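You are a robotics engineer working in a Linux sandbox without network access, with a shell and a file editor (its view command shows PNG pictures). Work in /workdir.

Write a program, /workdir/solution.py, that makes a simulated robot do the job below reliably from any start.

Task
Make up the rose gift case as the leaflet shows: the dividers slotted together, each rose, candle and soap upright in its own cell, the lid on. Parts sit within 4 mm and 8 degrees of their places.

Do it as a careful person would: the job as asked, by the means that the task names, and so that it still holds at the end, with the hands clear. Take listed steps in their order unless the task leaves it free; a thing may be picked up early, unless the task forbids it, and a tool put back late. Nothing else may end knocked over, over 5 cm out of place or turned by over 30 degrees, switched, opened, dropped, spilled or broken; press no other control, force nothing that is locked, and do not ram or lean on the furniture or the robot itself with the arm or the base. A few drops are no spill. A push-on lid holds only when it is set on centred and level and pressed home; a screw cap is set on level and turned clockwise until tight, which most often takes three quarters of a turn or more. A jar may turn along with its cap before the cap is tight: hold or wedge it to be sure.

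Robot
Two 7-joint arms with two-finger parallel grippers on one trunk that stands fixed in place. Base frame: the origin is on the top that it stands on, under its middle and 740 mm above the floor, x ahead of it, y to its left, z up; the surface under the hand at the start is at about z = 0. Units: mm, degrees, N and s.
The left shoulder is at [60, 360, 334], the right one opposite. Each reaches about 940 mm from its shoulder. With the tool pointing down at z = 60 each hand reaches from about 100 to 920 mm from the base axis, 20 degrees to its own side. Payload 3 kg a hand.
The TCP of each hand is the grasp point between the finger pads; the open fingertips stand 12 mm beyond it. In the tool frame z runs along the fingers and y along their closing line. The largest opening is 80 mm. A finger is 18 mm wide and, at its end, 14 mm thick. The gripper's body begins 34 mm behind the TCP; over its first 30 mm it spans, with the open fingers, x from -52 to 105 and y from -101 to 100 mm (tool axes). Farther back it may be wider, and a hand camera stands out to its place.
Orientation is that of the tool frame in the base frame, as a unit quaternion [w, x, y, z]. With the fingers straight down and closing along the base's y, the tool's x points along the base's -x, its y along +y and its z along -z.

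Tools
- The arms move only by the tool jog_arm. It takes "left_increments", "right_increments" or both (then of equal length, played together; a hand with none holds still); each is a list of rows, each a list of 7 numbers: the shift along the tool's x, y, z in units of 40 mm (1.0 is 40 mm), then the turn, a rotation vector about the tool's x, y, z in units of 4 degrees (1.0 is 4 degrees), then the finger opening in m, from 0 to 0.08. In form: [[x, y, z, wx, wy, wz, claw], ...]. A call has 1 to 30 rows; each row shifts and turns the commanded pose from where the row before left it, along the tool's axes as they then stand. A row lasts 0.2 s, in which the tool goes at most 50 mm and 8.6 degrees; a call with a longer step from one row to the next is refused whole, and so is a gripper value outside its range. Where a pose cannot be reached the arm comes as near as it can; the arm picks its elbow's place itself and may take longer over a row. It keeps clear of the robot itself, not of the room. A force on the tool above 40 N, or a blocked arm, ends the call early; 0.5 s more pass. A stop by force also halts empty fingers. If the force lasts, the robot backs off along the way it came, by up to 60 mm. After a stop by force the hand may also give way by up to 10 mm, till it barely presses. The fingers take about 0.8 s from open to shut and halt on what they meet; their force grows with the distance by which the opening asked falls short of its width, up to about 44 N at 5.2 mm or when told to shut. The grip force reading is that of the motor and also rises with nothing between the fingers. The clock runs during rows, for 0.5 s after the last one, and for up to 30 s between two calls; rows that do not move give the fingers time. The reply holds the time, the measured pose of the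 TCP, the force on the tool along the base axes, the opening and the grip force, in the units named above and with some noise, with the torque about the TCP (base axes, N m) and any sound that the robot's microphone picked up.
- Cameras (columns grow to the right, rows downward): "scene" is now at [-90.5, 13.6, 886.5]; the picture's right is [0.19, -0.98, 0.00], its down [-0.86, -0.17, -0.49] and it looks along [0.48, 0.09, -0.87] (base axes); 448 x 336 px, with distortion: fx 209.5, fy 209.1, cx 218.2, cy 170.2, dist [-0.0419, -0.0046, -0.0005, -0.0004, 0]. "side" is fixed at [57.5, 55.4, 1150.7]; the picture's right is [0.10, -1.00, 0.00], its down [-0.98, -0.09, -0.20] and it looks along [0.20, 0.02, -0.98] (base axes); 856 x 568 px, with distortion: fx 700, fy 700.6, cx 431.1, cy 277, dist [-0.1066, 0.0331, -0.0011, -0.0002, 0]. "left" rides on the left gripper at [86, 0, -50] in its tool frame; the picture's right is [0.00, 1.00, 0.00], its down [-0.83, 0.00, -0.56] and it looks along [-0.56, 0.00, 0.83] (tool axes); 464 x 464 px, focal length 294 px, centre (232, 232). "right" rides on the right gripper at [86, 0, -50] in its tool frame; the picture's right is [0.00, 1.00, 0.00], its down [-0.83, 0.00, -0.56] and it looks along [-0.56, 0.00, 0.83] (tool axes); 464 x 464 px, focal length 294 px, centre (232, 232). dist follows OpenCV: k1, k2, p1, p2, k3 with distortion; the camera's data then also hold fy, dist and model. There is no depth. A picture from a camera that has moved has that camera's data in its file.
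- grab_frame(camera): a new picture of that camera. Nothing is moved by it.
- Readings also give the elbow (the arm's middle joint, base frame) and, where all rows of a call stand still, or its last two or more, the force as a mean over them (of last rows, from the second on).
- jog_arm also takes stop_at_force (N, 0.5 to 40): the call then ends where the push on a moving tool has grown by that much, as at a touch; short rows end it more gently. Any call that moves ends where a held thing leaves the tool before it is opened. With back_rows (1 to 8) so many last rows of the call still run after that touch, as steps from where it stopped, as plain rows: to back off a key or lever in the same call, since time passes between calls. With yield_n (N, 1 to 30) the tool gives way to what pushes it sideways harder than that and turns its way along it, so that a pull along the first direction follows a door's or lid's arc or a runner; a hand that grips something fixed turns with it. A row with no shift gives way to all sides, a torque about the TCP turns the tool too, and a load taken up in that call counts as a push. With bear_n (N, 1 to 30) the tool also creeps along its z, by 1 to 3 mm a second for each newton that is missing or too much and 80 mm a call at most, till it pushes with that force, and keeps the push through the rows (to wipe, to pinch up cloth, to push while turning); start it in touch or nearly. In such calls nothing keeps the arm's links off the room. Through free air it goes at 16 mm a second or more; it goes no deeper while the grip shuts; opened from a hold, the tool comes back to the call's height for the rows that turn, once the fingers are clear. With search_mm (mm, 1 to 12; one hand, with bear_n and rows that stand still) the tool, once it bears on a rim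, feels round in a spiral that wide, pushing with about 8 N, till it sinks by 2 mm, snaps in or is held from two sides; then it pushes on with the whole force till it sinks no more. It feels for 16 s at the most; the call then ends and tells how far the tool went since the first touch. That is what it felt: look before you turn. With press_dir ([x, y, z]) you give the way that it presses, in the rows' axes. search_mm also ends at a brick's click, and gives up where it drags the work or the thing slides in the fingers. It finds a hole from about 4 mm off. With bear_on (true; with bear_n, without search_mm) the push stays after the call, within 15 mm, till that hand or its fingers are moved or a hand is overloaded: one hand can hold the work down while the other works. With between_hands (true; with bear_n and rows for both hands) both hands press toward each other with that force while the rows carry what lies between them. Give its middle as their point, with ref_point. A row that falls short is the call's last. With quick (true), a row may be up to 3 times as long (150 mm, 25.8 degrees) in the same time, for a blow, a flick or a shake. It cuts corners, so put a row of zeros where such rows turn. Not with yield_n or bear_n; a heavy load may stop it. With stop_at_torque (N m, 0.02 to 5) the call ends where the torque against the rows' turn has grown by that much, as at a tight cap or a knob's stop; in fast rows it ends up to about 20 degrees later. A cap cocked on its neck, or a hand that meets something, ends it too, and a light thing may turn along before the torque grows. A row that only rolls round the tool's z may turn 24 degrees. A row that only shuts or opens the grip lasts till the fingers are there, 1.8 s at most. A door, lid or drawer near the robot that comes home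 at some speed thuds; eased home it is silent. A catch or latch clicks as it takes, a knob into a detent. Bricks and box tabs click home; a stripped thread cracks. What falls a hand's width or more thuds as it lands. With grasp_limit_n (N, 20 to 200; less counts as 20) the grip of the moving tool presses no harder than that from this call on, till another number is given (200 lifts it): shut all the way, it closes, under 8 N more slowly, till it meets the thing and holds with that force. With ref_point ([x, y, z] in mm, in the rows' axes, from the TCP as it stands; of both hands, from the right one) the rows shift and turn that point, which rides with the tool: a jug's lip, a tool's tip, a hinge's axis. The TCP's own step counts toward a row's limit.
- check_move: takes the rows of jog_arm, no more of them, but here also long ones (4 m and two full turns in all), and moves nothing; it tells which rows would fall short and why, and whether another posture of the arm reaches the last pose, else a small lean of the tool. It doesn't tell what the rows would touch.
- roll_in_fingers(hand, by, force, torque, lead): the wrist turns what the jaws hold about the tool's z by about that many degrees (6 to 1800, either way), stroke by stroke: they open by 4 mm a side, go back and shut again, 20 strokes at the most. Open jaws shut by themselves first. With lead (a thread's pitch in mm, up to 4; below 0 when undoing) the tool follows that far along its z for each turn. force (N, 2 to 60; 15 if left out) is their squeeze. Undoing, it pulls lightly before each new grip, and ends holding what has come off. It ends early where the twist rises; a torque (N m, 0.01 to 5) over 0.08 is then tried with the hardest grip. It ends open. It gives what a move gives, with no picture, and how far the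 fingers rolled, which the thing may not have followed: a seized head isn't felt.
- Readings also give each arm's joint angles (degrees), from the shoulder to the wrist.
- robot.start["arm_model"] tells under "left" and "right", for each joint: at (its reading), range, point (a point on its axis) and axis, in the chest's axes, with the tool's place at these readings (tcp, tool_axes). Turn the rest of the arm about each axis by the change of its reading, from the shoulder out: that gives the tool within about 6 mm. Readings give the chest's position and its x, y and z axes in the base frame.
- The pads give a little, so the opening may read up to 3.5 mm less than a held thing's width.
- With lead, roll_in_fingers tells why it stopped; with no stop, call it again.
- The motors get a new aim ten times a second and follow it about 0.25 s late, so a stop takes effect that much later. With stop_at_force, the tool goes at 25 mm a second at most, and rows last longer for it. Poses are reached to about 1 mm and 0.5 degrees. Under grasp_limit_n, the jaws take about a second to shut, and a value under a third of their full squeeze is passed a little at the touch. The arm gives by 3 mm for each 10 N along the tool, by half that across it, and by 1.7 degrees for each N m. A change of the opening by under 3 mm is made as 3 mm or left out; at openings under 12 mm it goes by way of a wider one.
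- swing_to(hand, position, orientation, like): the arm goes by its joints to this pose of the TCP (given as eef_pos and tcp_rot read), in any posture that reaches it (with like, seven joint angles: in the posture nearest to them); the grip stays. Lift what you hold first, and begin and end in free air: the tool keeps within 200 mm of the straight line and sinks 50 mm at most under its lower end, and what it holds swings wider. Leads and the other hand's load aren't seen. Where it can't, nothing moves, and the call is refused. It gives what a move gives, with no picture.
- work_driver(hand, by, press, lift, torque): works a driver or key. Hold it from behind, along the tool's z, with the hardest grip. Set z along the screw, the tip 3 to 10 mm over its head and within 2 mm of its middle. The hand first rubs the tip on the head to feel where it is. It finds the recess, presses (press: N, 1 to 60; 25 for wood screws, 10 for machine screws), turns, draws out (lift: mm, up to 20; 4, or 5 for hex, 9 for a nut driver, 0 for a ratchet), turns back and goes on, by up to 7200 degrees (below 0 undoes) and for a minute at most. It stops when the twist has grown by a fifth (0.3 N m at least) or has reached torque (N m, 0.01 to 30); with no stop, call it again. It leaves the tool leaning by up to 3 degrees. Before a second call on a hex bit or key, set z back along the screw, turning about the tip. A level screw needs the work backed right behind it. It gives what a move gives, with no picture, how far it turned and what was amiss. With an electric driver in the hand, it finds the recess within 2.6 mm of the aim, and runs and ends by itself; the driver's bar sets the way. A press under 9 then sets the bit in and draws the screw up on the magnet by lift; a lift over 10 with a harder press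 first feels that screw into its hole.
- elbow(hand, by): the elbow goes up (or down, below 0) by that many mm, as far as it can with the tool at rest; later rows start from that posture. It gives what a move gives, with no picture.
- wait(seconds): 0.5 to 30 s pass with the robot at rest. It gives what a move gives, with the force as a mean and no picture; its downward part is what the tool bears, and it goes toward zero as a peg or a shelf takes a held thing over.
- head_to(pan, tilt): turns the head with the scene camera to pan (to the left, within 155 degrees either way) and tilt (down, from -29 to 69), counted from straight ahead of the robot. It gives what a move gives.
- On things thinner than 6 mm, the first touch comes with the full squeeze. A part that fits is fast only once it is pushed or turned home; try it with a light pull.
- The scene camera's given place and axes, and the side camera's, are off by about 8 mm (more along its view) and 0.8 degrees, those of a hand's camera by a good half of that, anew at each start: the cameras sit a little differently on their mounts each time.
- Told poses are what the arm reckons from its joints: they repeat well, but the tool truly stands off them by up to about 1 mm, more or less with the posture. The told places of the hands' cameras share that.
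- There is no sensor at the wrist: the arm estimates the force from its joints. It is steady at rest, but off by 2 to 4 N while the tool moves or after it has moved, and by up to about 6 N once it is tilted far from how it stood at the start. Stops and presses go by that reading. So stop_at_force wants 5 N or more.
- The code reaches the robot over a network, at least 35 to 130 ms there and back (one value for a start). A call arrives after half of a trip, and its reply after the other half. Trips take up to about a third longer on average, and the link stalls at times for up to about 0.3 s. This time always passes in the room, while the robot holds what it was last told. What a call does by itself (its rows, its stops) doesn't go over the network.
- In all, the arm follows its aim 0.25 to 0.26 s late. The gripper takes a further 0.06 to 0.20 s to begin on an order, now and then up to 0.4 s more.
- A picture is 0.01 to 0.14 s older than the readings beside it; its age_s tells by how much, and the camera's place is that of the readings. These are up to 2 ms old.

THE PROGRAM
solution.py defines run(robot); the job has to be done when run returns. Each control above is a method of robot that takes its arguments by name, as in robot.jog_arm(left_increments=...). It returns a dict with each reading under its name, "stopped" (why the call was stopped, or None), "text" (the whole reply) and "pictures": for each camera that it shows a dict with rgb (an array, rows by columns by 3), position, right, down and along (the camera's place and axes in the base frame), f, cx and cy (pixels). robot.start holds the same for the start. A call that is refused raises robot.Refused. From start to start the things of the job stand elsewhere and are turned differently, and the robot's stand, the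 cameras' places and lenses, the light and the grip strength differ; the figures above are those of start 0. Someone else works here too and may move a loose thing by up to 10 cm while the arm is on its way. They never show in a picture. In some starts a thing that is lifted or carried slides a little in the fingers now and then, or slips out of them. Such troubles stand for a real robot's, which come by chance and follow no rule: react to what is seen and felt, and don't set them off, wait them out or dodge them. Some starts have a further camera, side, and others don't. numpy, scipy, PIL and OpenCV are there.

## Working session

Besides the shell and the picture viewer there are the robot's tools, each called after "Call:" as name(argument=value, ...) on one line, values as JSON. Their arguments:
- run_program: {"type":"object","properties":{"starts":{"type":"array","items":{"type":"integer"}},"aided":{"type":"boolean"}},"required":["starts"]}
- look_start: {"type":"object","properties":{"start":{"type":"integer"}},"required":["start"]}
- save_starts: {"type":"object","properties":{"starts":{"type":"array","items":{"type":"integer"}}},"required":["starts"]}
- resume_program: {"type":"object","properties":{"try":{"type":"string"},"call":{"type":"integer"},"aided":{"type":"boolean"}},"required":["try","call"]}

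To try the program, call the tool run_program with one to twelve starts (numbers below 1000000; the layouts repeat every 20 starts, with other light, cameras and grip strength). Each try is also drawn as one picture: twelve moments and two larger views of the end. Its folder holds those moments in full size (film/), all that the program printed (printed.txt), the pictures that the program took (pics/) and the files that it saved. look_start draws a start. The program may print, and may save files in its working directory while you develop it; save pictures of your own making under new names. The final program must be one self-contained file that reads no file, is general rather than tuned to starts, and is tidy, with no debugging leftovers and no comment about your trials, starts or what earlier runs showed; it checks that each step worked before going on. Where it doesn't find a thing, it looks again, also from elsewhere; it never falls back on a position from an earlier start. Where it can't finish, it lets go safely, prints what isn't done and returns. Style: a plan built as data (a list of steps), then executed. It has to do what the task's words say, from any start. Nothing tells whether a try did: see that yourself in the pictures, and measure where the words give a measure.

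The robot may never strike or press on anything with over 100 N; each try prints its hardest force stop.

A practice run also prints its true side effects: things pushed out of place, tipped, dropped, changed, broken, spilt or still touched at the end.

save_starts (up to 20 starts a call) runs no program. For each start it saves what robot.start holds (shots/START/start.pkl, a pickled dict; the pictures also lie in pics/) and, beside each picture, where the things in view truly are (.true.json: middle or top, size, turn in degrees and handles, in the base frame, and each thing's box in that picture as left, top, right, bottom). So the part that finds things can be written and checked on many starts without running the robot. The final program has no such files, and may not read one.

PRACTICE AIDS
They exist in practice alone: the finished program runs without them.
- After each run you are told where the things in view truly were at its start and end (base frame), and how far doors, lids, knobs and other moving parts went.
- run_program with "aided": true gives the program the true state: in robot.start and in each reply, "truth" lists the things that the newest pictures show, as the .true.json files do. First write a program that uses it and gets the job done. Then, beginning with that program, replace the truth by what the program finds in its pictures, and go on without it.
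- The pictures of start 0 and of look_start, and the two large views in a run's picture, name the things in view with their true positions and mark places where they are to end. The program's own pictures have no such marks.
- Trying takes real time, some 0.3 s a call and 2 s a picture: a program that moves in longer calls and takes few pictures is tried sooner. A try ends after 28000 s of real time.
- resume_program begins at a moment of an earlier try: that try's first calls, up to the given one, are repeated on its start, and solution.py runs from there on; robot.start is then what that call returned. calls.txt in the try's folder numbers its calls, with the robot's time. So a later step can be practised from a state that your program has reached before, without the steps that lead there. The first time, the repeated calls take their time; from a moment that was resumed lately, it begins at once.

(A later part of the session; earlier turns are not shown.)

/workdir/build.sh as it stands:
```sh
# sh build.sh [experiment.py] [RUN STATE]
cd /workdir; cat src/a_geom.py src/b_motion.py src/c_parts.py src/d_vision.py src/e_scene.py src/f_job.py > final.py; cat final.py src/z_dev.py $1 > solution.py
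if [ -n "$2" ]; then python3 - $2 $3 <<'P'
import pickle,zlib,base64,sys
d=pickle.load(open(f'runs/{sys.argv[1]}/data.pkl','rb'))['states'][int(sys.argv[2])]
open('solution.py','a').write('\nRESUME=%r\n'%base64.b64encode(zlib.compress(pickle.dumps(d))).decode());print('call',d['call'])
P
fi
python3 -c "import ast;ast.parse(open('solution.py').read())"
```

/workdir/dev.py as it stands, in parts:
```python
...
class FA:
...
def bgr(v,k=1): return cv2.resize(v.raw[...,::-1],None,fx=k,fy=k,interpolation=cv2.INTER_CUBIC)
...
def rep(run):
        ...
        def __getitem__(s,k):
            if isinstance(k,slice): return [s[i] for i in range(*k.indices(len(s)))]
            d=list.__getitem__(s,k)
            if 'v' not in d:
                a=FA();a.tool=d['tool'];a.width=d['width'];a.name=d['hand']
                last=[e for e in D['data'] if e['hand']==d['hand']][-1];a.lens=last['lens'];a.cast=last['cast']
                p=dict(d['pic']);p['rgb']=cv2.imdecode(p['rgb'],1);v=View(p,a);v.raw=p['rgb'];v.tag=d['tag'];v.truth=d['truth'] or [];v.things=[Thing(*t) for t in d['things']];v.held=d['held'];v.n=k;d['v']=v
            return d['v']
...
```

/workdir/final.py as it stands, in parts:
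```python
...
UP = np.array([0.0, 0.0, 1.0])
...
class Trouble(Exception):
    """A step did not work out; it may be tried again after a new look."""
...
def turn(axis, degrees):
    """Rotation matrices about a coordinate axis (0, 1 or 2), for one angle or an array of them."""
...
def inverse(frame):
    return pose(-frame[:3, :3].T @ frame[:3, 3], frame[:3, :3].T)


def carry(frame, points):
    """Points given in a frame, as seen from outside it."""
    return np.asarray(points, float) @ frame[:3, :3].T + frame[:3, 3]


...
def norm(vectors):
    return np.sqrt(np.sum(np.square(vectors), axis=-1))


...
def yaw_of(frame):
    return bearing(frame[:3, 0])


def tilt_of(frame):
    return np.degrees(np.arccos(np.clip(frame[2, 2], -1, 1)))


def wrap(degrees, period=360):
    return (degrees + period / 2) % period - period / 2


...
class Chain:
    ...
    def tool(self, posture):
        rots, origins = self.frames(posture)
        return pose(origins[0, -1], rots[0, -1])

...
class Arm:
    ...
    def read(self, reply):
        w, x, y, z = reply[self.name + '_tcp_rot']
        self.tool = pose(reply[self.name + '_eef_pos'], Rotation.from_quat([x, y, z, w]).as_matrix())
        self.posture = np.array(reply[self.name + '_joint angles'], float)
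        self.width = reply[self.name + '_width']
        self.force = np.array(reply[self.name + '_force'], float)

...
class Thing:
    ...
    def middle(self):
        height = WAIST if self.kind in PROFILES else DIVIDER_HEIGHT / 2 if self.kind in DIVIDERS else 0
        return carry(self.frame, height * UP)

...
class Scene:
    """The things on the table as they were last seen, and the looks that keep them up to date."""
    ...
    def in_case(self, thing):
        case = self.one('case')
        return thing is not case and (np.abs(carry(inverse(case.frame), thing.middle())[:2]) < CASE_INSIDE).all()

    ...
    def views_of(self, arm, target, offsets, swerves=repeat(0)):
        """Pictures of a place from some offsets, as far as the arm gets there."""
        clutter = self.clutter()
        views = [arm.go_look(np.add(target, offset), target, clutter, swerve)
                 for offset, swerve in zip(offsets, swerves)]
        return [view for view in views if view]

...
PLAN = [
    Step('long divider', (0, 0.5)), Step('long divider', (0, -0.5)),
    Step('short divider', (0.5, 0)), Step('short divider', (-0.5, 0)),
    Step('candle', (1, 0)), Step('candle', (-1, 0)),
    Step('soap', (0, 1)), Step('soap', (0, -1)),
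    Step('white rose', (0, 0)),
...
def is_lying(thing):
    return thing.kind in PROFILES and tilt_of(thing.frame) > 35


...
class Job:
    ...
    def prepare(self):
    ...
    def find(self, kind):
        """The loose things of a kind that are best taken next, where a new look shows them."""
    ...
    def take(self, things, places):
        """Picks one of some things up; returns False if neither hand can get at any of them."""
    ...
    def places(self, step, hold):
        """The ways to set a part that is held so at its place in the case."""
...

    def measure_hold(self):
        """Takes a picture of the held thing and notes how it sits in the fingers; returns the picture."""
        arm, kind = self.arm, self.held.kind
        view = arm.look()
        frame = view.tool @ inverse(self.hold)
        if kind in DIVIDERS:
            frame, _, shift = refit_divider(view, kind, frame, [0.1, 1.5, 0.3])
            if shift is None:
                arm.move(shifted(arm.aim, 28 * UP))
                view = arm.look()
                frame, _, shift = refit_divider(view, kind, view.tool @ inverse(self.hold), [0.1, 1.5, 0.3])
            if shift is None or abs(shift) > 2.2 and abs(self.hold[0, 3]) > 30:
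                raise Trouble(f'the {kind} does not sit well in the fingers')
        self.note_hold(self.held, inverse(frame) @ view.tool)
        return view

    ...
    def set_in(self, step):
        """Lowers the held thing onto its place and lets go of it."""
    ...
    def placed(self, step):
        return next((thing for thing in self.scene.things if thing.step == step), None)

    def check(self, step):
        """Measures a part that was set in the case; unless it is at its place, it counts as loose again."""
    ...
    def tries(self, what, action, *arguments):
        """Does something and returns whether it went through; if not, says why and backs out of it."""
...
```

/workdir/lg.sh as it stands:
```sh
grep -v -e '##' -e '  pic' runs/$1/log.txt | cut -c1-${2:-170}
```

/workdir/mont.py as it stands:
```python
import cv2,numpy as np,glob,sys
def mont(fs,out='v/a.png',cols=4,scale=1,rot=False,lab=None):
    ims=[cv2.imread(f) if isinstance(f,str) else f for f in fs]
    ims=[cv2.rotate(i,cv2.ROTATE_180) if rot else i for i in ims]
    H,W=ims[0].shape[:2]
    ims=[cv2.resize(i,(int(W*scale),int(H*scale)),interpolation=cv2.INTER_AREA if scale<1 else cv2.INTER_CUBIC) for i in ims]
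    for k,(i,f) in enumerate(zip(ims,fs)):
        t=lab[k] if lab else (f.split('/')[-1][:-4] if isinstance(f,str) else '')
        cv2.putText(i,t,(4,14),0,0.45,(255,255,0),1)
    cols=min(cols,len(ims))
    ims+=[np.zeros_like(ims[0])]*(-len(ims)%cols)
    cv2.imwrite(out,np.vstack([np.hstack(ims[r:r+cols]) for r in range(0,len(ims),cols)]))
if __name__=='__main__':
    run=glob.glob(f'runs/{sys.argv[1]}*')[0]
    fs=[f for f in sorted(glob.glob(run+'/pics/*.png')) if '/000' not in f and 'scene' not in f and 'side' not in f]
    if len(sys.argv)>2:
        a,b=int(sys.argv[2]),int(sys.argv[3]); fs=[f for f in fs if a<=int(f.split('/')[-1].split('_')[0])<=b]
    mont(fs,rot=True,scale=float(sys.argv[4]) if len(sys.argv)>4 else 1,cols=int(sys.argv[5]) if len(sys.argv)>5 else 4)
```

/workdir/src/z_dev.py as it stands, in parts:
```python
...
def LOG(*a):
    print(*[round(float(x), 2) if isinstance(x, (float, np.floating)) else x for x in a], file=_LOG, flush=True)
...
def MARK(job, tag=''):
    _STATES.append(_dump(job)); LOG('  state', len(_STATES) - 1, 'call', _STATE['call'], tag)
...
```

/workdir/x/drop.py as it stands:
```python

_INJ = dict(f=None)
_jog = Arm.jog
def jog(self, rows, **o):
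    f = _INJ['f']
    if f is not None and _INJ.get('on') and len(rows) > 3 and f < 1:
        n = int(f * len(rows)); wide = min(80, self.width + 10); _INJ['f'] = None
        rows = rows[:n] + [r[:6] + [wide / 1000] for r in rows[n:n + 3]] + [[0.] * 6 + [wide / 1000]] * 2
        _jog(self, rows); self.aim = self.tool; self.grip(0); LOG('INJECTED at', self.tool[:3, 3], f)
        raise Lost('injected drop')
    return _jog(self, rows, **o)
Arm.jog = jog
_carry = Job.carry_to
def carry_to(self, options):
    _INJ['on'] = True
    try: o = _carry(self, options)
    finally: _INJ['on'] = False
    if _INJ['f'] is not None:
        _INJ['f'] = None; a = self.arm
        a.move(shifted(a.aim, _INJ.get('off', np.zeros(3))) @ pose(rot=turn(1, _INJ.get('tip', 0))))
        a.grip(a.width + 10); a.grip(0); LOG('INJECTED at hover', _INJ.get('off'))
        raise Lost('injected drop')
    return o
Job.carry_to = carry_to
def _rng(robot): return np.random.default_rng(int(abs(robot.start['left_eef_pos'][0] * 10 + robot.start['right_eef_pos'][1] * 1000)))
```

View /workdir/v/a.png

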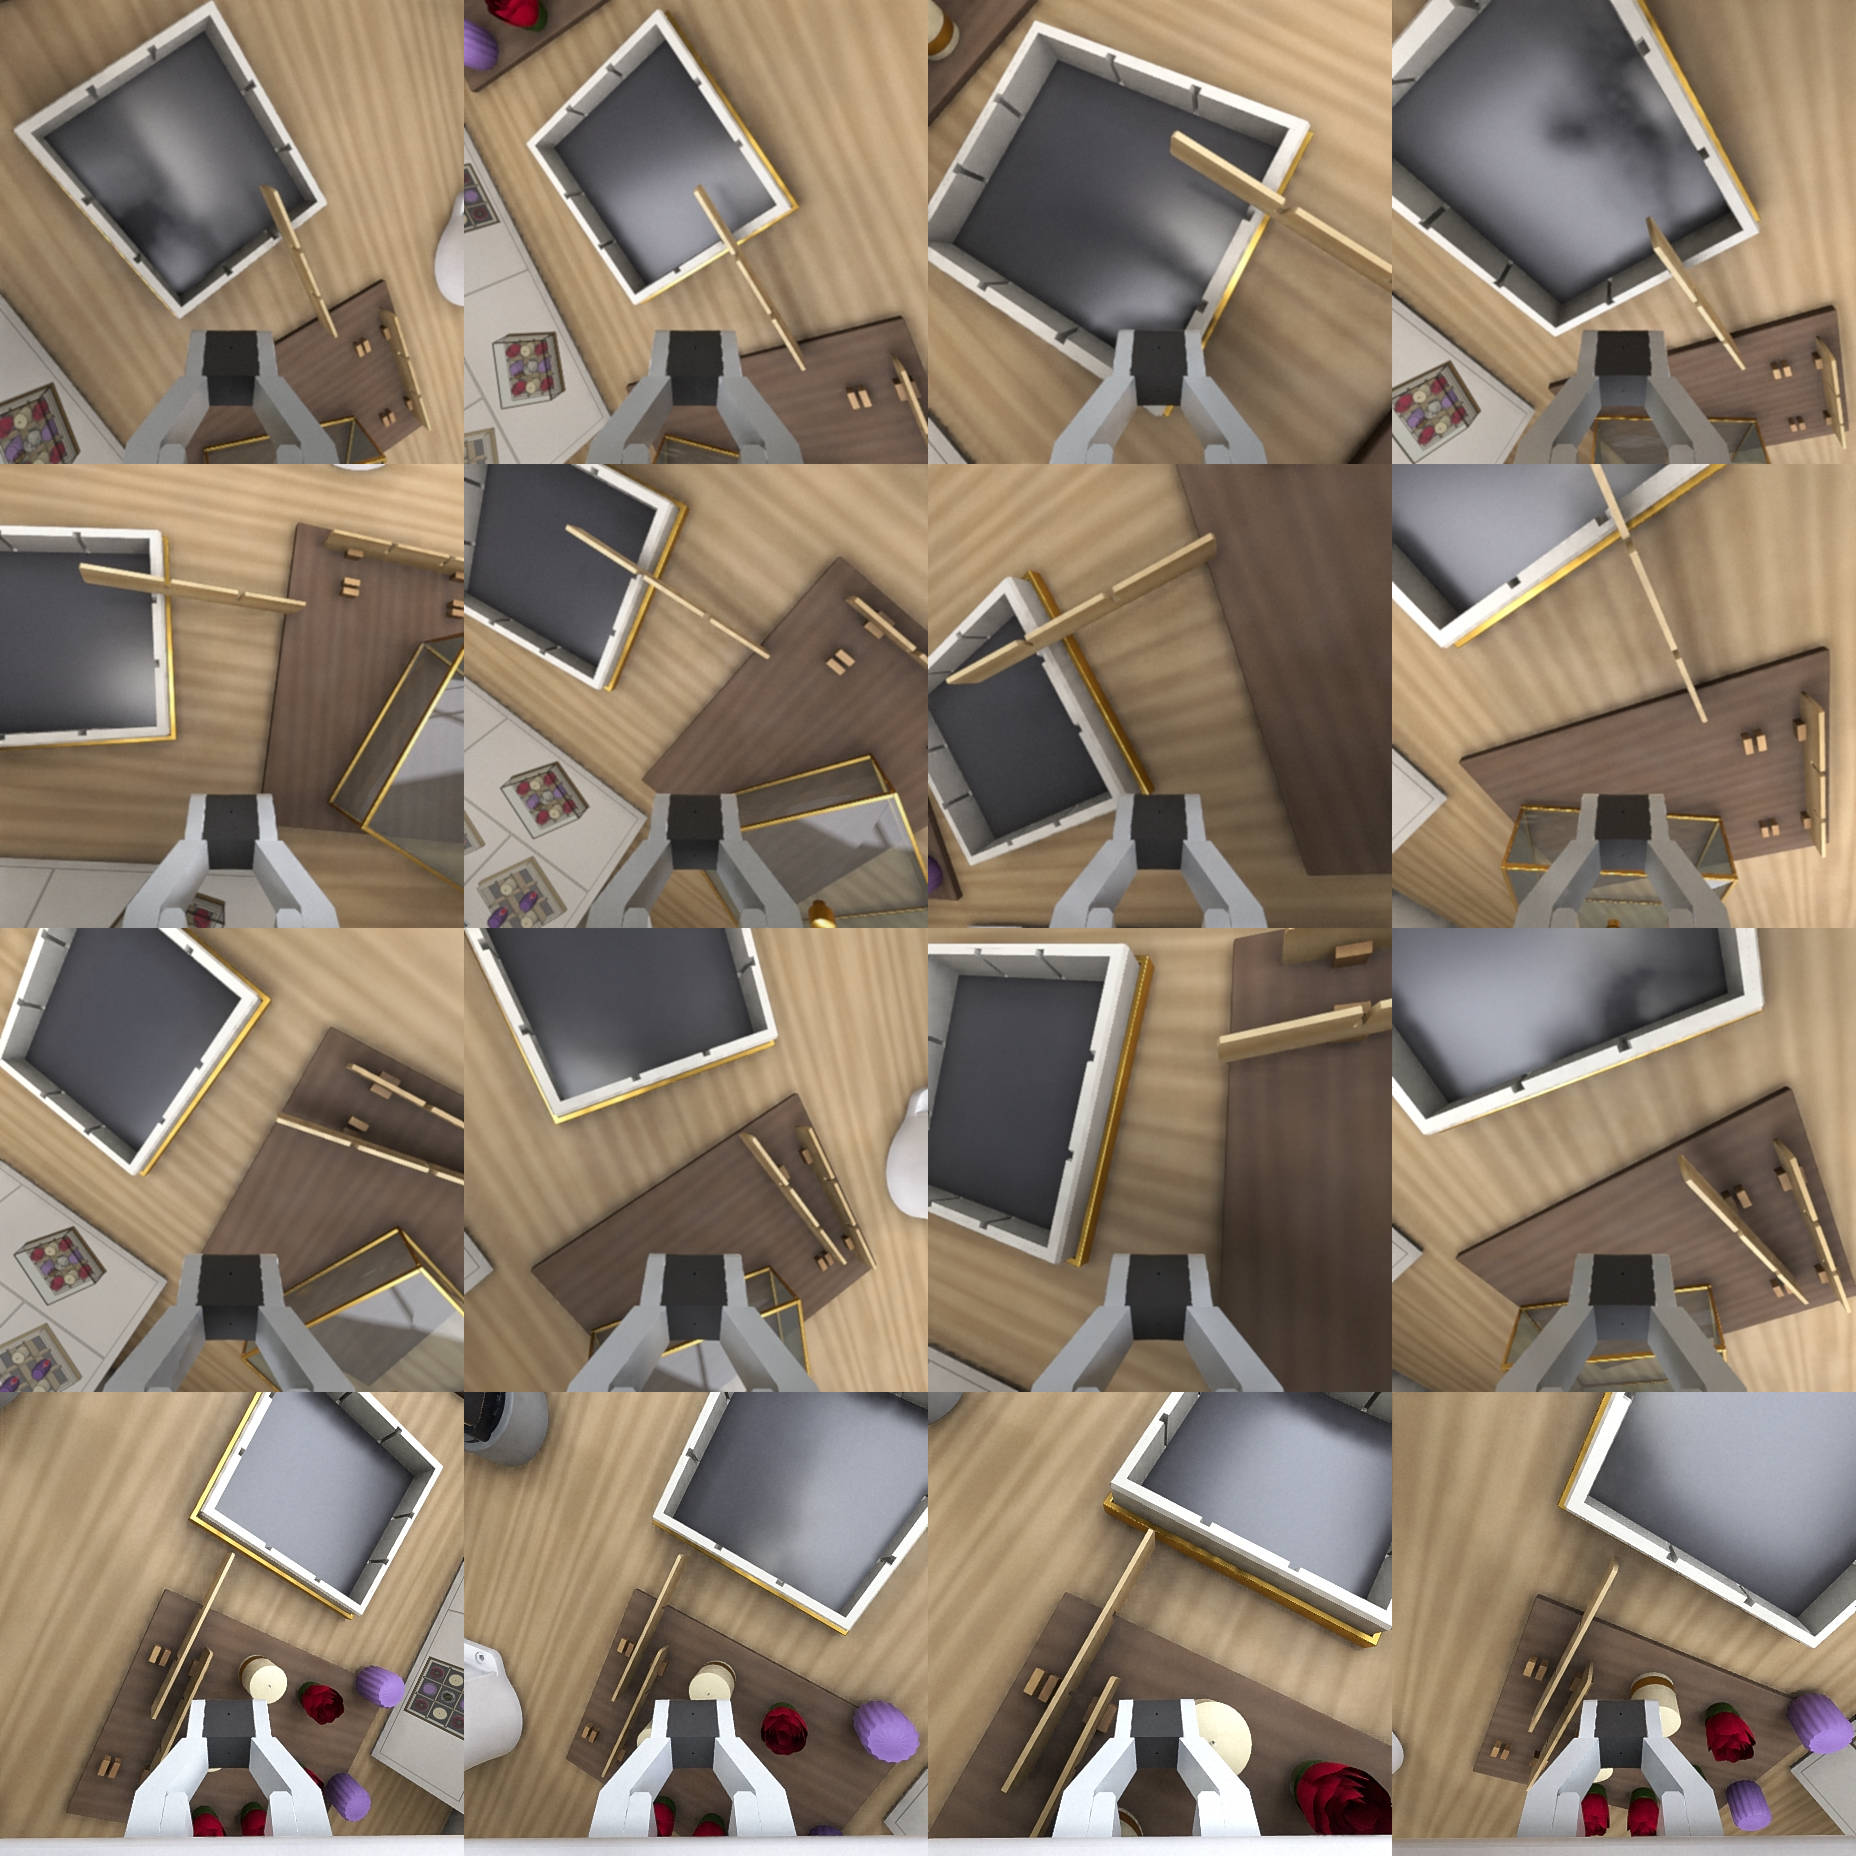

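```bash
cd /workdir && cat > x/b.py <<'E'

def MAIN(robot):
    job = Job(robot); job.prepare(); rng = _rng(robot); sc = job.scene
    for step in PLAN[:4]:
        for _ in range(4):
            if not job.placed(step): LOG('=====', step); job.tries(step, job.attempt, step)
    job.is_missing = lambda kind: False
    loose = Scene.loose
    Scene.loose = lambda self, *k: [t for t in loose(self, *k) if not self.in_case(t)]
    def one(step, drop):
        things = job.find(step.kind)
        if is_lying(things[0]) or not job.take(things, lambda hold: job.places(step, hold)): raise Trouble('no pick')
        if drop: _INJ['f'] = rng.uniform(0.45, 1.1); _INJ['off'] = rng.normal(0, 5, 3) * (1, 1, 0)
        job.set_in(step); job.check(step)
    for step in PLAN[4:-1]:
        LOG('=====', step); _INJ['f'] = None; job.mishap = None; MARK(job)
        job.tries(step, one, step, rng.random() < 0.65); MARK(job, 'dropped')
        def looks():
            spot = carry(sc.one('case').frame, 30 * UP); arm = job.arm
            sc.views_of(arm, spot, [(0, 0, 230)])
            sc.views_of(arm, spot, [turn(2, a) @ (110, 0, 200) for a in (0, 120, 240)])
        if job.mishap is not None: job.tries('look', looks)
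        if job.held: job.tries('down', job.empty_hand)
E
cat x/drop.py x/b.py > x/cur.py; sh build.sh x/cur.py
```

```text
(no output)
```

Call:
run_program(starts=[3,6,12], aided=true)

```text
start 3: the program ran to its end; ended at 748 s after 610 calls; force stops 0; side effects: none; picture: runs/014_start3/film.png
truly, at the start (base frame, mm): gift case middle [309.0, -58.0, 16.0], turned -61.0 degrees; long divider middle [205.0, 216.0, 21.0], turned -79.0 degrees; short divider middle [220.0, -395.0, 21.0], turned -89.0 degrees; long divider middle [244.0, 223.0, 21.0], turned -79.0 degrees; short divider middle [260.0, -394.0, 21.0], turned -89.0 degrees; votive candle middle [296.0, -312.0, 28.0], turned -75.0 degrees; votive candle middle [320.0, -393.0, 28.0], turned -89.0 degrees; rose bloom middle [306.0, -500.0, 29.0], turned 78.0 degrees; rose bloom middle [392.0, -314.0, 29.0], turned -89.0 degrees; rose bloom middle [393.0, -392.0, 29.0], turned -89.0 degrees; rose bloom middle [394.0, -470.0, 29.0], turned -89.0 degrees; round soap middle [458.0, -333.0, 27.0], turned -11.0 degrees; round soap middle [466.0, -391.0, 27.0], turned -89.0 degrees; rose bloom middle [467.0, -469.0, 29.0], turned -89.0 degrees; clear case lid middle [372.0, 263.0, 48.0], turned -89.0 degrees; gift case leaflet middle [620.0, -75.0, 133.0], turned -90.0 degrees
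truly, at the end (base frame, mm): gift case middle [309.0, -58.0, 16.0], turned -61.0 degrees; long divider middle [285.0, -71.0, 18.0], turned -61.0 degrees; short divider middle [546.0, -393.0, 6.0], turned 130.0 degrees; long divider middle [333.0, -44.0, 18.0], turned 119.0 degrees; short divider middle [466.0, -549.0, 13.0], turned 1.0 degrees; votive candle middle [338.0, -104.0, 25.0], turned -58.0 degrees; votive candle middle [320.0, -393.0, 28.0], turned -89.0 degrees; rose bloom middle [292.0, -126.0, 68.0], turned -53.0 degrees; rose bloom middle [328.0, 23.0, 26.0], turned -131.0 degrees; rose bloom middle [385.0, -97.0, 27.0], turned -97.0 degrees; rose bloom middle [230.0, -31.0, 26.0], turned 27.0 degrees; round soap middle [261.0, -85.0, 24.0], turned -54.0 degrees; round soap middle [376.0, -51.0, 26.0], turned -61.0 degrees; rose bloom middle [289.0, -136.0, 26.0], turned -135.0 degrees; clear case lid middle [372.0, 263.0, 48.0], turned -89.0 degrees; gift case trimmings board middle [350.0, -393.0, 9.0], turned -89.0 degrees
short divider at (0.5, 0): the short divider does not sit well in the fingers
short divider at (0.5, 0): the right arm finds no way
short divider at (0.5, 0): the right arm finds no way
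short divider at (0.5, 0): the right arm finds no way
short divider at (-0.5, 0): the right arm finds no way
short divider at (-0.5, 0): the right arm finds no way
short divider at (-0.5, 0): the right arm finds no way
short divider at (-0.5, 0): the right arm finds no way
candle at (1, 0): the right hand cannot look at [ 295. -312.   28.]
down: the right arm finds no way
candle at (-1, 0): injected drop
soap at (0, -1): injected drop
white rose at (0, 0): injected drop
red rose at (-1, 1): injected drop
red rose at (-1, -1): injected drop

start 6: the program ran to its end; ended at 693 s after 545 calls; force stops 0; side effects: none; picture: runs/014_start6/film.png
truly, at the start (base frame, mm): gift case middle [313.0, 50.0, 16.0], turned -4.0 degrees; long divider middle [213.0, 325.0, 21.0], turned -83.0 degrees; short divider middle [227.0, -225.0, 21.0], turned -91.0 degrees; long divider middle [253.0, 330.0, 21.0], turned -83.0 degrees; short divider middle [267.0, -225.0, 21.0], turned -91.0 degrees; votive candle middle [328.0, -148.0, 28.0], turned -91.0 degrees; votive candle middle [305.0, -227.0, 28.0], turned 162.0 degrees; rose bloom middle [343.0, -321.0, 29.0], turned 88.0 degrees; rose bloom middle [401.0, -149.0, 29.0], turned -91.0 degrees; rose bloom middle [426.0, -243.0, 29.0], turned -156.0 degrees; rose bloom middle [399.0, -305.0, 29.0], turned -91.0 degrees; round soap middle [472.0, -108.0, 27.0], turned -44.0 degrees; round soap middle [502.0, -247.0, 27.0], turned -10.0 degrees; rose bloom middle [477.0, -340.0, 29.0], turned 46.0 degrees; clear case lid middle [419.0, 441.0, 46.0], turned 78.0 degrees; gift case leaflet middle [627.0, 14.0, 133.0], turned -90.0 degrees
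truly, at the end (base frame, mm): gift case middle [313.0, 50.0, 16.0], turned -4.0 degrees; long divider middle [316.0, 77.0, 18.0], turned -4.0 degrees; short divider middle [283.0, 53.0, 18.0], turned -94.0 degrees; long divider middle [311.0, 23.0, 18.0], turned -5.0 degrees; short divider middle [344.0, 47.0, 18.0], turned -95.0 degrees; votive candle middle [370.0, 51.0, 24.0], turned -4.0 degrees; votive candle middle [243.0, -3.0, 24.0], turned 85.0 degrees; rose bloom middle [377.0, 99.0, 26.0], turned 102.0 degrees; rose bloom middle [286.0, -65.0, 23.0], turned 144.0 degrees; rose bloom middle [259.0, 58.0, 23.0], turned -108.0 degrees; rose bloom middle [367.0, -11.0, 26.0], turned -22.0 degrees; round soap middle [309.0, -4.0, 24.0], turned -22.0 degrees; round soap middle [321.0, 103.0, 24.0], turned 12.0 degrees; rose bloom middle [374.0, -83.0, 21.0], turned 102.0 degrees; clear case lid middle [419.0, 441.0, 46.0], turned 78.0 degrees; gift case leaflet middle [627.0, 14.0, 133.0], turned -90.0 degrees
candle at (1, 0): injected drop
candle at (-1, 0): injected drop
soap at (0, -1): injected drop
white rose at (0, 0): injected drop
red rose at (1, 1): injected drop
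red rose at (1, -1): injected drop
red rose at (-1, 1): injected drop

start 12: the program ran to its end; ended at 882 s after 656 calls; force stops 0; side effects: none; picture: runs/014_start12/film.png
truly, at the start (base frame, mm): gift case middle [356.0, -48.0, 16.0], turned -2.0 degrees; long divider middle [206.0, 247.0, 21.0], turned -77.0 degrees; short divider middle [230.0, -330.0, 21.0], turned -90.0 degrees; long divider middle [245.0, 256.0, 21.0], turned -77.0 degrees; short divider middle [270.0, -330.0, 21.0], turned -90.0 degrees; votive candle middle [330.0, -252.0, 28.0], turned -90.0 degrees; votive candle middle [330.0, -330.0, 28.0], turned -90.0 degrees; rose bloom middle [337.0, -394.0, 29.0], turned 93.0 degrees; rose bloom middle [403.0, -252.0, 29.0], turned -90.0 degrees; rose bloom middle [403.0, -330.0, 29.0], turned -90.0 degrees; rose bloom middle [403.0, -408.0, 29.0], turned -90.0 degrees; round soap middle [491.0, -212.0, 27.0], turned -160.0 degrees; round soap middle [499.0, -358.0, 27.0], turned -65.0 degrees; rose bloom middle [482.0, -432.0, 29.0], turned 93.0 degrees; clear case lid middle [373.0, 360.0, 48.0], turned 102.0 degrees; gift case leaflet middle [638.0, -34.0, 133.0], turned -89.0 degrees
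truly, at the end (base frame, mm): gift case middle [356.0, -48.0, 16.0], turned -2.0 degrees; long divider middle [357.0, -20.0, 18.0], turned 178.0 degrees; short divider middle [387.0, -49.0, 18.0], turned -92.0 degrees; long divider middle [355.0, -75.0, 18.0], turned -2.0 degrees; short divider middle [325.0, -46.0, 18.0], turned -92.0 degrees; votive candle middle [295.0, -47.0, 25.0], turned -115.0 degrees; votive candle middle [350.0, -97.0, 24.0], turned -92.0 degrees; rose bloom middle [380.0, -234.0, 29.0], turned 147.0 degrees; rose bloom middle [292.0, -98.0, 26.0], turned -166.0 degrees; rose bloom middle [302.0, 9.0, 23.0], turned -38.0 degrees; rose bloom middle [413.0, -52.0, 23.0], turned 2.0 degrees; round soap middle [375.0, -179.0, 19.0], turned 150.0 degrees; round soap middle [357.0, 7.0, 24.0], turned 10.0 degrees; rose bloom middle [358.0, -53.0, 30.0], turned 150.0 degrees; clear case lid middle [373.0, 359.0, 48.0], turned 102.0 degrees; gift case leaflet middle [638.0, -34.0, 133.0], turned -89.0 degrees
long divider at (0, -0.5): the long divider does not go in
short divider at (-0.5, 0): the short divider does not sit well in the fingers
short divider at (-0.5, 0): the short divider does not sit well in the fingers
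candle at (1, 0): injected drop
candle at (-1, 0): injected drop
soap at (0, 1): injected drop
white rose at (0, 0): injected drop
red rose at (1, 1): injected drop
red rose at (1, -1): injected drop
red rose at (-1, 1): injected drop
red rose at (-1, -1): injected drop
```

```bash
cd /workdir; sh lg.sh 014_start3 200 | head -75
```

```text
lid 1.94 [372.9 263.1   6.9] 716 937
[-790.  670.] [('case', 308.0, -58.0, 0.0, 0), ('leaflet', 522.0, -72.0, 0.0, 0), ('lid', 373.0, 263.0, 7.0, 1), ('long divider', 247.0, 227.0, 21.0, 0), ('long divider', 208.0, 219.0, 21.0, 0), ('sho
===== long divider at (0, 0.5)
  state 0 call 63 
lid 2.09 [372.  262.6   7.6] 637 671
found [('lid', 372.0, 263.0, 8.0, 0), ('long divider', 244.0, 224.0, 21.0, 0), ('long divider', 204.0, 217.0, 21.0, 0)]
choose 24 [('r', 105), ('r', 95), ('r', 89), ('l', 43), ('l', 41), ('l', 39)]
hold right long divider [204.5 217.5  21. ] [-18.   0.  28.] 180.0 180.0 [ 54.1  28.1  20.7 120.6 -17.2  34.1 -13.6]
divider [ 0.   0.1 -0. ] 58 58 -1.9
gripped 2.2
divider [ 0.   0.5 -0.2] 20 25 0.1
case [-0.2 -0.1 -0.2 -0.1 -0.1  0. ] 0.81
lowered [1.7 1.7 0. ] [ 0.3 -0.2 -0.3]
case [ 0.2 -0.1 -0.3  0.  -0.  -0.1] 0.88
case [ 0.2  0.1 -0.1 -0.  -0.  -0. ] 0.89
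sunk [ 0.   0.1 -0.5] [-0.   0.  -0.1] [0.9 1. ] [86 86]
offset 0.51
===== long divider at (0, -0.5)
  state 1 call 100 
lid 1.89 [371.7 262.3   7.8] 524 564
found [('lid', 372.0, 262.0, 8.0, 0), ('long divider', 244.0, 224.0, 21.0, 0)]
choose 4 [('r', 95), ('r', 56), ('l', 41), ('l', 5)]
hold right long divider [243.9 223.6  21. ] [18. -0. 28.] 180.0 -0.0 [  56.9   34.    17.1  109.4  -15.2   38.8 -197.5]
divider [ 0.   0.6 -0.1] 57 58 -0.1
gripped 2.2
divider [-0.  -0.6 -0.2] 22 25 0.5
case [-0.2 -0.3  0.1  0.   0.  -0.1] 0.82
lowered [ 1.6  0.5 -0.8] [ 0.2  0.7 -0. ]
case [ 0.2  0.3  0.1 -0.   0.   0.1] 0.89
case [ 0.3  0.3 -0.4 -0.  -0.   0.1] 0.9
sunk [ 0.  -0.5 -0.2] [ 0.  -0.1  0. ] [1. 1.] [86 86]
offset 0.63
===== short divider at (0.5, 0)
  state 2 call 137 
found [('short divider', 219.0, -395.0, 21.0, 0), ('short divider', 259.0, -394.0, 21.0, 0), ('red rose', 305.0, -501.0, 28.0, 0), ('red rose', 391.0, -315.0, 28.0, 0), ('red rose', 393.0, -393.0, 28.
choose 150 [('r', 42), ('r', 38), ('r', 40), ('l', 0), ('l', -6)]
hold right short divider [ 259.2 -394.5   21. ] [-66.   0.  24.] 180.0 180.0 [  24.     9.7  -59.4  158.  -153.3  -18.9   28.8]
divider [ 0.  -0.6  0.2] 27 27 0.1
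gripped 2.5
divider [0.  1.9 0. ] 1 4 None
divider [ 0.   2.9 -0.1] 11 11 None
TROUBLE the short divider does not sit well in the fingers
===== short divider at (0.5, 0)
  state 3 call 166 
TROUBLE the right arm finds no way
===== short divider at (0.5, 0)
  state 4 call 169 
put down at [ 530.7 -548.3   23.5] 179.84
left 2.1
found [('short divider', 219.0, -394.0, 21.0, 0), ('red rose', 305.0, -501.0, 28.0, 0), ('red rose', 392.0, -315.0, 28.0, 0), ('red rose', 393.0, -394.0, 28.0, 0), ('soap', 467.0, -392.0, 28.0, 0), ('
choose 84 [('r', -7), ('r', -9)]
hold right short divider [ 219.3 -393.5   21. ] [-66.    0.   23.7] 168.0 180.0 [  -9.4   12.1  -45.2  159.9 -143.5  -26.3   -0.3]
divider [-0.  -0.8 -0.1] 37 37 -1.7
gripped 2.5
TROUBLE the right arm finds no way
===== short divider at (0.5, 0)
  state 5 call 213 
TROUBLE the right arm finds no way
===== short divider at (-0.5, 0)
  state 6 call 213 
TROUBLE the right arm finds no way
===== short divider at (-0.5, 0)
  state 7 call 213 
TROUBLE the right arm finds no way
===== short divider at (-0.5, 0)
  state 8 call 213 
TROUBLE the right arm finds no way
===== short divider at (-0.5, 0)
  state 9 call 213 
TROUBLE the right arm finds no way
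===== candle at (1, 0)
  state 10 call 213 
TROUBLE the right hand cannot look at [ 295. -312.   28.]
  state 11 call 218 dropped
TROUBLE the right arm finds no way
```

```bash
cd /workdir && sh lg.sh 014_start12 200 | head -100 | cut -c1-150
```

```text
lid 1.82 [372.7 359.4   7. ] 736 851
[-790.  720.] [('case', 355.0, -48.0, 0.0, 0), ('leaflet', 542.0, -40.0, 0.0, 0), ('lid', 373.0, 359.0, 7.0, 1), ('long divider', 243.0, 256.0, 13.0, 
===== long divider at (0, 0.5)
  state 0 call 63 
lid 1.21 [372.  359.4   6.4] 431 537
found [('lid', 372.0, 359.0, 6.0, 1), ('long divider', 244.0, 255.0, 21.0, 0), ('long divider', 205.0, 246.0, 21.0, 0)]
choose 94 [('r', 120), ('r', 124), ('r', 119), ('l', 49), ('l', 47), ('l', 44)]
hold right long divider [244.1 255.3  21. ] [-18.   0.  28.] 180.0 180.0 [ 51.6  34.7  21.8 109.5 -19.5  39.4 -17.9]
divider [ 0.   0.3 -0. ] 90 90 0.1
gripped 2.0
divider [-0.   1.   0.3] 23 23 0.9
case [ 0.2  0.2  0.2 -0.1 -0.1  0. ] 0.81
lowered [ 1.2 -0.7  3.8] [1.1 0.4 1. ]
case [-0.3 -0.3 -0.2  0.   0.  -0. ] 0.88
case [ 0.2 -0.5  0.   0.  -0.1 -0.1] 0.88
sunk [ 1.8 -0.3 -0.6] [ 0.  -0.3  0. ] [1. 1.] [86 86]
offset 2.04
===== long divider at (0, -0.5)
  state 1 call 99 
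lid 1.14 [371.  359.3   6.3] 344 452
found [('lid', 371.0, 359.0, 6.0, 1), ('long divider', 204.0, 246.0, 21.0, 0)]
choose 50 [('r', 123), ('r', 122), ('r', 118), ('l', 44), ('l', 41), ('l', 41)]
hold right long divider [204.4 245.5  21. ] [-45.   0.  28.] 180.0 180.0 [ 49.2  29.5  25.  119.6 -21.2  35.2 -14. ]
divider [ 0.   0.5 -0. ] 89 90 1.3
gripped 2.0
divider [0. 0. 0.] 0 10 -0.3
case [-0.1 -0.2  0.2  0.1  0.   0.1] 0.81
lowered [-1.  -0.8  0.1] [-0.5  0.1 21.8]
TROUBLE the long divider does not go in
===== long divider at (0, -0.5)
  state 2 call 127 
put down at [320.  101.4  27.8] 179.84
left 2.0
found [('long divider', 368.0, 98.0, 13.0, 0)]
choose 92 [('r', 135), ('r', 133), ('r', 136), ('l', 115), ('l', 114), ('l', 117)]
hold right long divider [367.5  98.1  13. ] [-18.   0.  24.] 180.0 180.0 [ 57.7  23.3   0.  128.7  -0.   27.9  59. ]
divider [ 0.   0.9 -0.1] 86 90 -2.1
gripped 2.4
divider [-0.  -0.7 -0.1] 23 33 0.1
case [-0.2  0.4  0.1  0.1  0.  -0. ] 0.84
lowered [-1.9  1.1  0.4] [-0.7 -0.1  2. ]
case [-0.1  0.   0.1  0.1 -0.   0. ] 0.89
case [-0.3  0.2  0.1 -0.   0.1 -0.1] 0.87
sunk [ 0.  -0.2 -0.2] [0.  0.  0.2] [1. 1.] [86 86]
offset 0.6
===== short divider at (0.5, 0)
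  state 3 call 171 
found [('short divider', 270.0, -331.0, 21.0, 0), ('short divider', 230.0, -331.0, 21.0, 0), ('red rose', 338.0, -395.0, 28.0, 0), ('red rose', 403.0,
choose 170 [('r', 36), ('r', 54), ('r', 25), ('l', 90), ('l', 94), ('l', 88)]
hold left short divider [ 269.6 -330.5   21. ] [55. -0. 24.] 180.0 -0.0 [ 69.2  38.9   2.8  99.1  -2.6  42.1 -16.2]
divider [-0.  -0.9 -0.2] 77 77 0.5
gripped 2.4
divider [0. 0. 0.] 0 0 -0.3
case [-0.2 -1.   0.1  0.1  0.  -0. ] 0.85
lowered [ 0.5  1.  -0.2] [ 0.7 -0.1 -0.4]
case [-0.1 -0.1 -0.   0.  -0.  -0. ] 0.89
case [ 0.1 -0.1 -0.1 -0.   0.  -0.1] 0.9
sunk [-0.   0.1 -0. ] [-0.   0.   0.1] [1. 1.] [77 77]
offset 0.27
===== short divider at (-0.5, 0)
  state 4 call 210 
found [('short divider', 230.0, -329.0, 21.0, 0), ('red rose', 403.0, -407.0, 28.0, 0), ('red rose', 338.0, -394.0, 28.0, 0), ('white rose', 483.0, -4
choose 86 [('r', -11), ('r', -16), ('l', 57), ('l', 53)]
hold left short divider [ 230.3 -329.5   21. ] [66.  -0.  23.7] 168.0 -0.0 [ 67.3  32.2   6.9 116.1  -0.6  20.4 -16.3]
divider [ 0.  -0.5  0. ] 81 81 -1.1
gripped 2.4
divider [0. 0. 0.] 0 0 10.3
TROUBLE the short divider does not sit well in the fingers
===== short divider at (-0.5, 0)
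  state 5 call 232 
put down at [469.8 598.2  23.6] 167.98
left 9.9
found [('short divider', 513.0, 552.0, 13.0, 0)]
choose 56 [('l', 121), ('l', 118), ('l', 115)]
hold left short divider [513.  552.1  13. ] [45. -0. 24.] 180.0 -0.0 [-25.7  16.2  -2.1 141.5   1.6  22.4 -75.4]
divider [-0.  -0.4 -0.1] 81 81 None
gripped 2.4
divider [-0.   0.2  0. ] 3 3 -2.5
TROUBLE the short divider does not sit well in the fingers
===== short divider at (-0.5, 0)
  state 6 call 264 
put down at [294.8 576.   23.4] 179.83
left 1.9
found [('short divider', 342.0, 575.0, 13.0, 0)]
choose 67 [('l', 105), ('l', 78), ('l', 73)]
hold left short divider [342.5 574.7  13. ] [-12.    0.   18.7] 168.0 180.0 [ -2.3   6.4 -32.6 158.   -8.1  26.5 -28.6]
divider [-0.   0.2  0. ] 81 81 -0.3
gripped 2.7
divider [ 0.  -0.2  0.2] 20 20 -0.1
case [-0.3 -0.2 -0.1  0.  -0.1  0.1] 0.87
lowered [1.6 1.7 1.1] [-0.1  0.1  0.6]
case [-0.1  0.4  0.1 -0.  -0.  -0. ] 0.93
case [ 0.   0.2  0.  -0.   0.  -0.1] 0.89
sunk [-0.   0.5  0.4] [-0.  -0.   0.1] [1. 1.] [77 77]
offset 0.69
===== candle at (1, 0)
  state 7 call 312 
found [('red rose', 338.0, -394.0, 28.0, 0), ('red rose', 404.0, -407.0, 28.0, 0), ('red rose', 404.0, -330.0, 28.0, 0), ('red rose', 403.0, -252.0, 2
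choose 126 [('r', 17), ('r', 17), ('r', 17), ('l', 109), ('l', 109), ('l', 108)]
hold left candle [ 345.  -239.4   28. ] [ 0.  0. 39.] 180.0 120.0 [ 65.4  36.4  -0.9 100.7   0.8  42.8   4.1]
```

```bash
cd /workdir && awk '/state 2 /,/state 7 /' runs/014_start3/log.txt | grep -e '##' -e pic -e TROUB -e state | cut -c1-150 | tail -70; python3 - <<'E'
exec(open('dev.py').read())
ims=[]
for run in ('014_start3','014_start12'):
  A=rep(run)
  for k in range(len(A)):
    d=list.__getitem__(A,k)
    if 'measure_hold' in d['tag'] and 'divider' in d['held'][0]:
        v=A[k];f=v.tool@inverse(d['held'][1]);th=Thing(d['held'][0],f);T=[t for t in v.truth if t['name']==th.kind]
        t=min(T,key=lambda t:norm(t['centre']-th.middle()))
        print(run,k,(t['centre']-th.middle())@f[:3,:3],t['tilt'],round(tilt_of(f),1),round(wrap(t['yaw']-yaw_of(f),180),1))
        im=bgr(v).copy();cv2.putText(im,f'{run[-2:]}:{k}',(5,20),0,.7,(0,255,0),2);ims.append(cv2.resize(im,(350,350),interpolation=cv2.INTER_AREA))
mont(ims,cols=4)
E
```

```text
  ## swing_to REFUSED it found no way there; nothing moved
  ## swing_to REFUSED it found no way there; nothing moved
  ## 167 swing r 214.2 [377.4 -69.8 404.1] [  10  -33   12  151 -103  -22 -182] 0 F [ 0.4  0.6 -0.3] w 2.5  
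  ## swing_to REFUSED it found no way there; nothing moved
  ## swing_to REFUSED it found no way there; nothing moved
  ## 169 jog_a r 216.8 [377.  -70.  463.6] [   3  -34   18  138 -124  -31 -155] 4 F [-0.3  1.3 -0.9] w 2.5  
  ## swing_to REFUSED it found no way there; nothing moved
  ## swing_to REFUSED it found no way there; nothing moved
  ## swing_to REFUSED it found no way there; nothing moved
  ## swing_to REFUSED it found no way there; nothing moved
TROUBLE the right arm finds no way
  state 4 call 169 
  ## swing_to REFUSED it found no way there; nothing moved
  ## 170 swing r 225.2 [ 552.1 -479.5  202.6] [ -73    6   49  141  -98    0 -174] 0 F [ 1.1 -0.3  0. ] w 2.5  
  ## 171 swing r 227.5 [ 530.8 -548.7   83.8] [ -91   49   66  130  -66   49 -161] 0 F [ 0.8  1.1 -0.4] w 2.5  
  pic 33 put down
  ## 175 jog_a r 230.2 [ 530.6 -547.7   39.6] [ -86   52   59  128  -72   45 -157] 5 F [1.5 0.5 0.3] w 2.5  
  ## 176 jog_a r 232.5 [ 530.8 -547.2   23.7] [ -85   54   57  128  -74   45 -156] 8 F [0.4 1.5 0.7] w 2.5 stopped in row 8 (right hand): the force on
  ## 177 jog_a r 233.7 [ 530.7 -548.1   24. ] [ -85   54   57  127  -74   45 -156] 2 F [0.5 1.7 1.1] w 20.5  
  ## 178 jog_a r 235.2 [ 530.5 -547.7   83.3] [ -91   48   66  130  -66   48 -160] 5 F [ 2.4  1.4 -2.5] w 20.5  
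  ## 179 swing r 239.7 [ 368.6 -404.3  208.4] [-57  -8  49 143   3  81  -1] 0 F [ 3.8  3.  -1.3] w 20.5  
  pic 34 attempt/find/look_around/pair_over
  ## 183 jog_a r 243.3 [ 314.6 -329.6  230.1] [-35 -40  50 159  16  76   8] 8 F [ 2.5  1.4 -0.7] w 20.5  
  pic 35 attempt/find/look_around/pair_over
  ## 186 jog_a r 249.5 [ 314.9 -329.6  230.1] [-35 -40  50 159  16  76   8] 2 F [ 2.4  1.4 -0.8] w 12.5  
  ## 187 swing r 253.1 [ 391.1 -498.7  124.1] [ -22   -1  -16  159 -105   -1    4] 0 F [1.5 1.1 0.1] w 12.5  
  ## 188 swing r 254.7 [ 220.5 -467.4   91.1] [ -11   12  -44  160 -144  -26    1] 0 F [ 2.1  1.1 -1. ] w 12.5  
  pic 36 MAIN/attempt/take
  ## 192 jog_a r 256.9 [ 221.1 -467.6   70.2] [ -17   16  -39  160 -136  -24  -10] 2 F [ 1.6  1.4 -0.4] w 12.5  
  ## 193 jog_a r 259.0 [ 221.  -460.9   31.5] [ -35   21  -24  163 -119  -16  -31] 8 F [1.2 1.4 0.5] w 12.5  
  ## 194 jog_a r 259.9 [ 221.2 -461.7   32.3] [ -36   21  -23  164 -118  -16  -32] 1 F [1.3 1.7 0.3] w 12.5  
  ## 195 jog_a r 261.0 [ 221.4 -461.4   31.3] [ -37   21  -23  164 -117  -16  -33] 2 F [ 1.   1.3 -0.6] w 2.5  
  ## 196 jog_a r 262.0 [ 220.9 -461.3   44.1] [ -30   19  -29  163 -123  -19  -25] 2 F [ 1.1  1.5 -1.3] w 2.5  
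  ## 197 jog_a r 263.3 [ 221.2 -461.9   93.5] [  -9   11  -45  160 -145  -26    2] 4 F [ 0.5  2.3 -1.5] w 2.5  
  ## swing_to REFUSED it found no way there; nothing moved
  ## swing_to REFUSED it found no way there; nothing moved
  ## 198 swing r 269.2 [580.2 -51.5 290.1] [ 28  10 -12 132 -65 -23 -64] 0 F [ 0.1  0.3 -0.9] w 2.5  
  ## 199 swing r 270.1 [577.2 -19.1 307.7] [ 30  10 -10 130 -62 -23 -67] 0 F [ 0.7  0.  -0.8] w 2.5  
  ## swing_to REFUSED it found no way there; nothing moved
  ## 200 swing r 272.6 [577.2 -20.  396.5] [  34    8  -13  107 -126  -24    2] 0 F [0.7 0.5 0.1] w 2.5  
  ## swing_to REFUSED it found no way there; nothing moved
  ## 202 jog_a r 274.1 [577.7 -19.6 457. ] [  41    8  -19   96 -143  -32   23] 4 F [ 0.4  0.6 -1.8] w 2.5  
  ## swing_to REFUSED it found no way there; nothing moved
  ## swing_to REFUSED it found no way there; nothing moved
  ## swing_to REFUSED it found no way there; nothing moved
  ## swing_to REFUSED it found no way there; nothing moved
  ## swing_to REFUSED it found no way there; nothing moved
  ## swing_to REFUSED it found no way there; nothing moved
  ## 203 swing r 278.5 [289.  136.8 180.7] [ -13   38   66  133 -112    9   32] 0 F [ 2.3  2.6 -1.1] w 2.5  
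  ## 204 swing r 279.5 [247.8 139.4 210.4] [ -20   42   77  138 -110   14   35] 0 F [ 0.7  1.6 -1. ] w 2.5  
  ## swing_to REFUSED it found no way there; nothing moved
  ## 205 swing r 281.6 [295.5 110.4 148. ] [ 18  17  48 138 -97  38  40] 0 F [-0.3  0.9 -0.6] w 2.5  
  ## 206 swing r 283.3 [320.8  99.8 361. ] [ 55  -9  20 138 -84  60  45] 0 F [-0.6 -0.4  0.1] w 2.5  
  ## 207 swing r 286.6 [369.8 -53.1 234.1] [118 -49 -70 157 -97  60  82] 0 F [1.1 0.5 0.3] w 2.5  
  ## swing_to REFUSED it found no way there; nothing moved
  ## 209 jog_a r 288.2 [371.2 -54.5 294.1] [113 -54 -60 155 -88  65  75] 4 F [ 0.  -0.3 -1. ] w 2.5  
  ## 210 swing r 295.6 [302.7  47.2 217.8] [ 104   -8  -49  148 -122   15  -82] 0 F [-0.2  1.8  0.5] w 2.5  
  ## swing_to REFUSED it found no way there; nothing moved
  ## 211 swing r 302.8 [269.7 -51.5 114. ] [ 133  -53  -92  161 -101   53   78] 0 F [1.1 0.1 0.4] w 2.5  
  ## swing_to REFUSED it found no way there; nothing moved
  ## 212 swing r 309.1 [396.  -43.  377.9] [  36  -29    1  152 -107    9   94] 0 F [1.  0.4 0.3] w 2.5  
  ## 213 swing r 312.3 [330.8 -24.5 216.7] [ -37  -13   70  146 -110  -24  107] 0 F [0.7 0.7 0.4] w 2.5  
  ## swing_to REFUSED it found no way there; nothing moved
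  ## swing_to REFUSED it found no way there; nothing moved
TROUBLE the right arm finds no way
  state 5 call 213 
TROUBLE the right arm finds no way
  state 6 call 213 
TROUBLE the right arm finds no way
  state 7 call 213 
014_start3 19 [ 0.57  0.06 -0.04] 0 0.1 -0.3
014_start3 25 [ 0.16 -0.78 -0.13] 0 0.1 0.4
014_start3 31 [-0.21  0.19 -0.55] 0 0.3 -0.4
014_start3 32 [-0.26  0.1   0.25] 0 0.3 -0.4
014_start12 19 [ 0.59  0.32 -0.11] 0 0.0 0.2
014_start12 25 [0.68 0.39 0.74] 0 0.3 -0.3
014_start12 30 [ 0.14 -0.24 -0.07] 0 0.3 -0.1
014_start12 36 [ 0.31  0.34 -0.05] 0 0.2 0.1
014_start12 42 [  1.61   0.54 -20.33] 10 0.3 -0.2
014_start12 47 [-2.5  -0.32  0.43] 0 0.3 0.3
014_start12 52 [-0.12  0.27  0.45] 0 0.2 0.2
```

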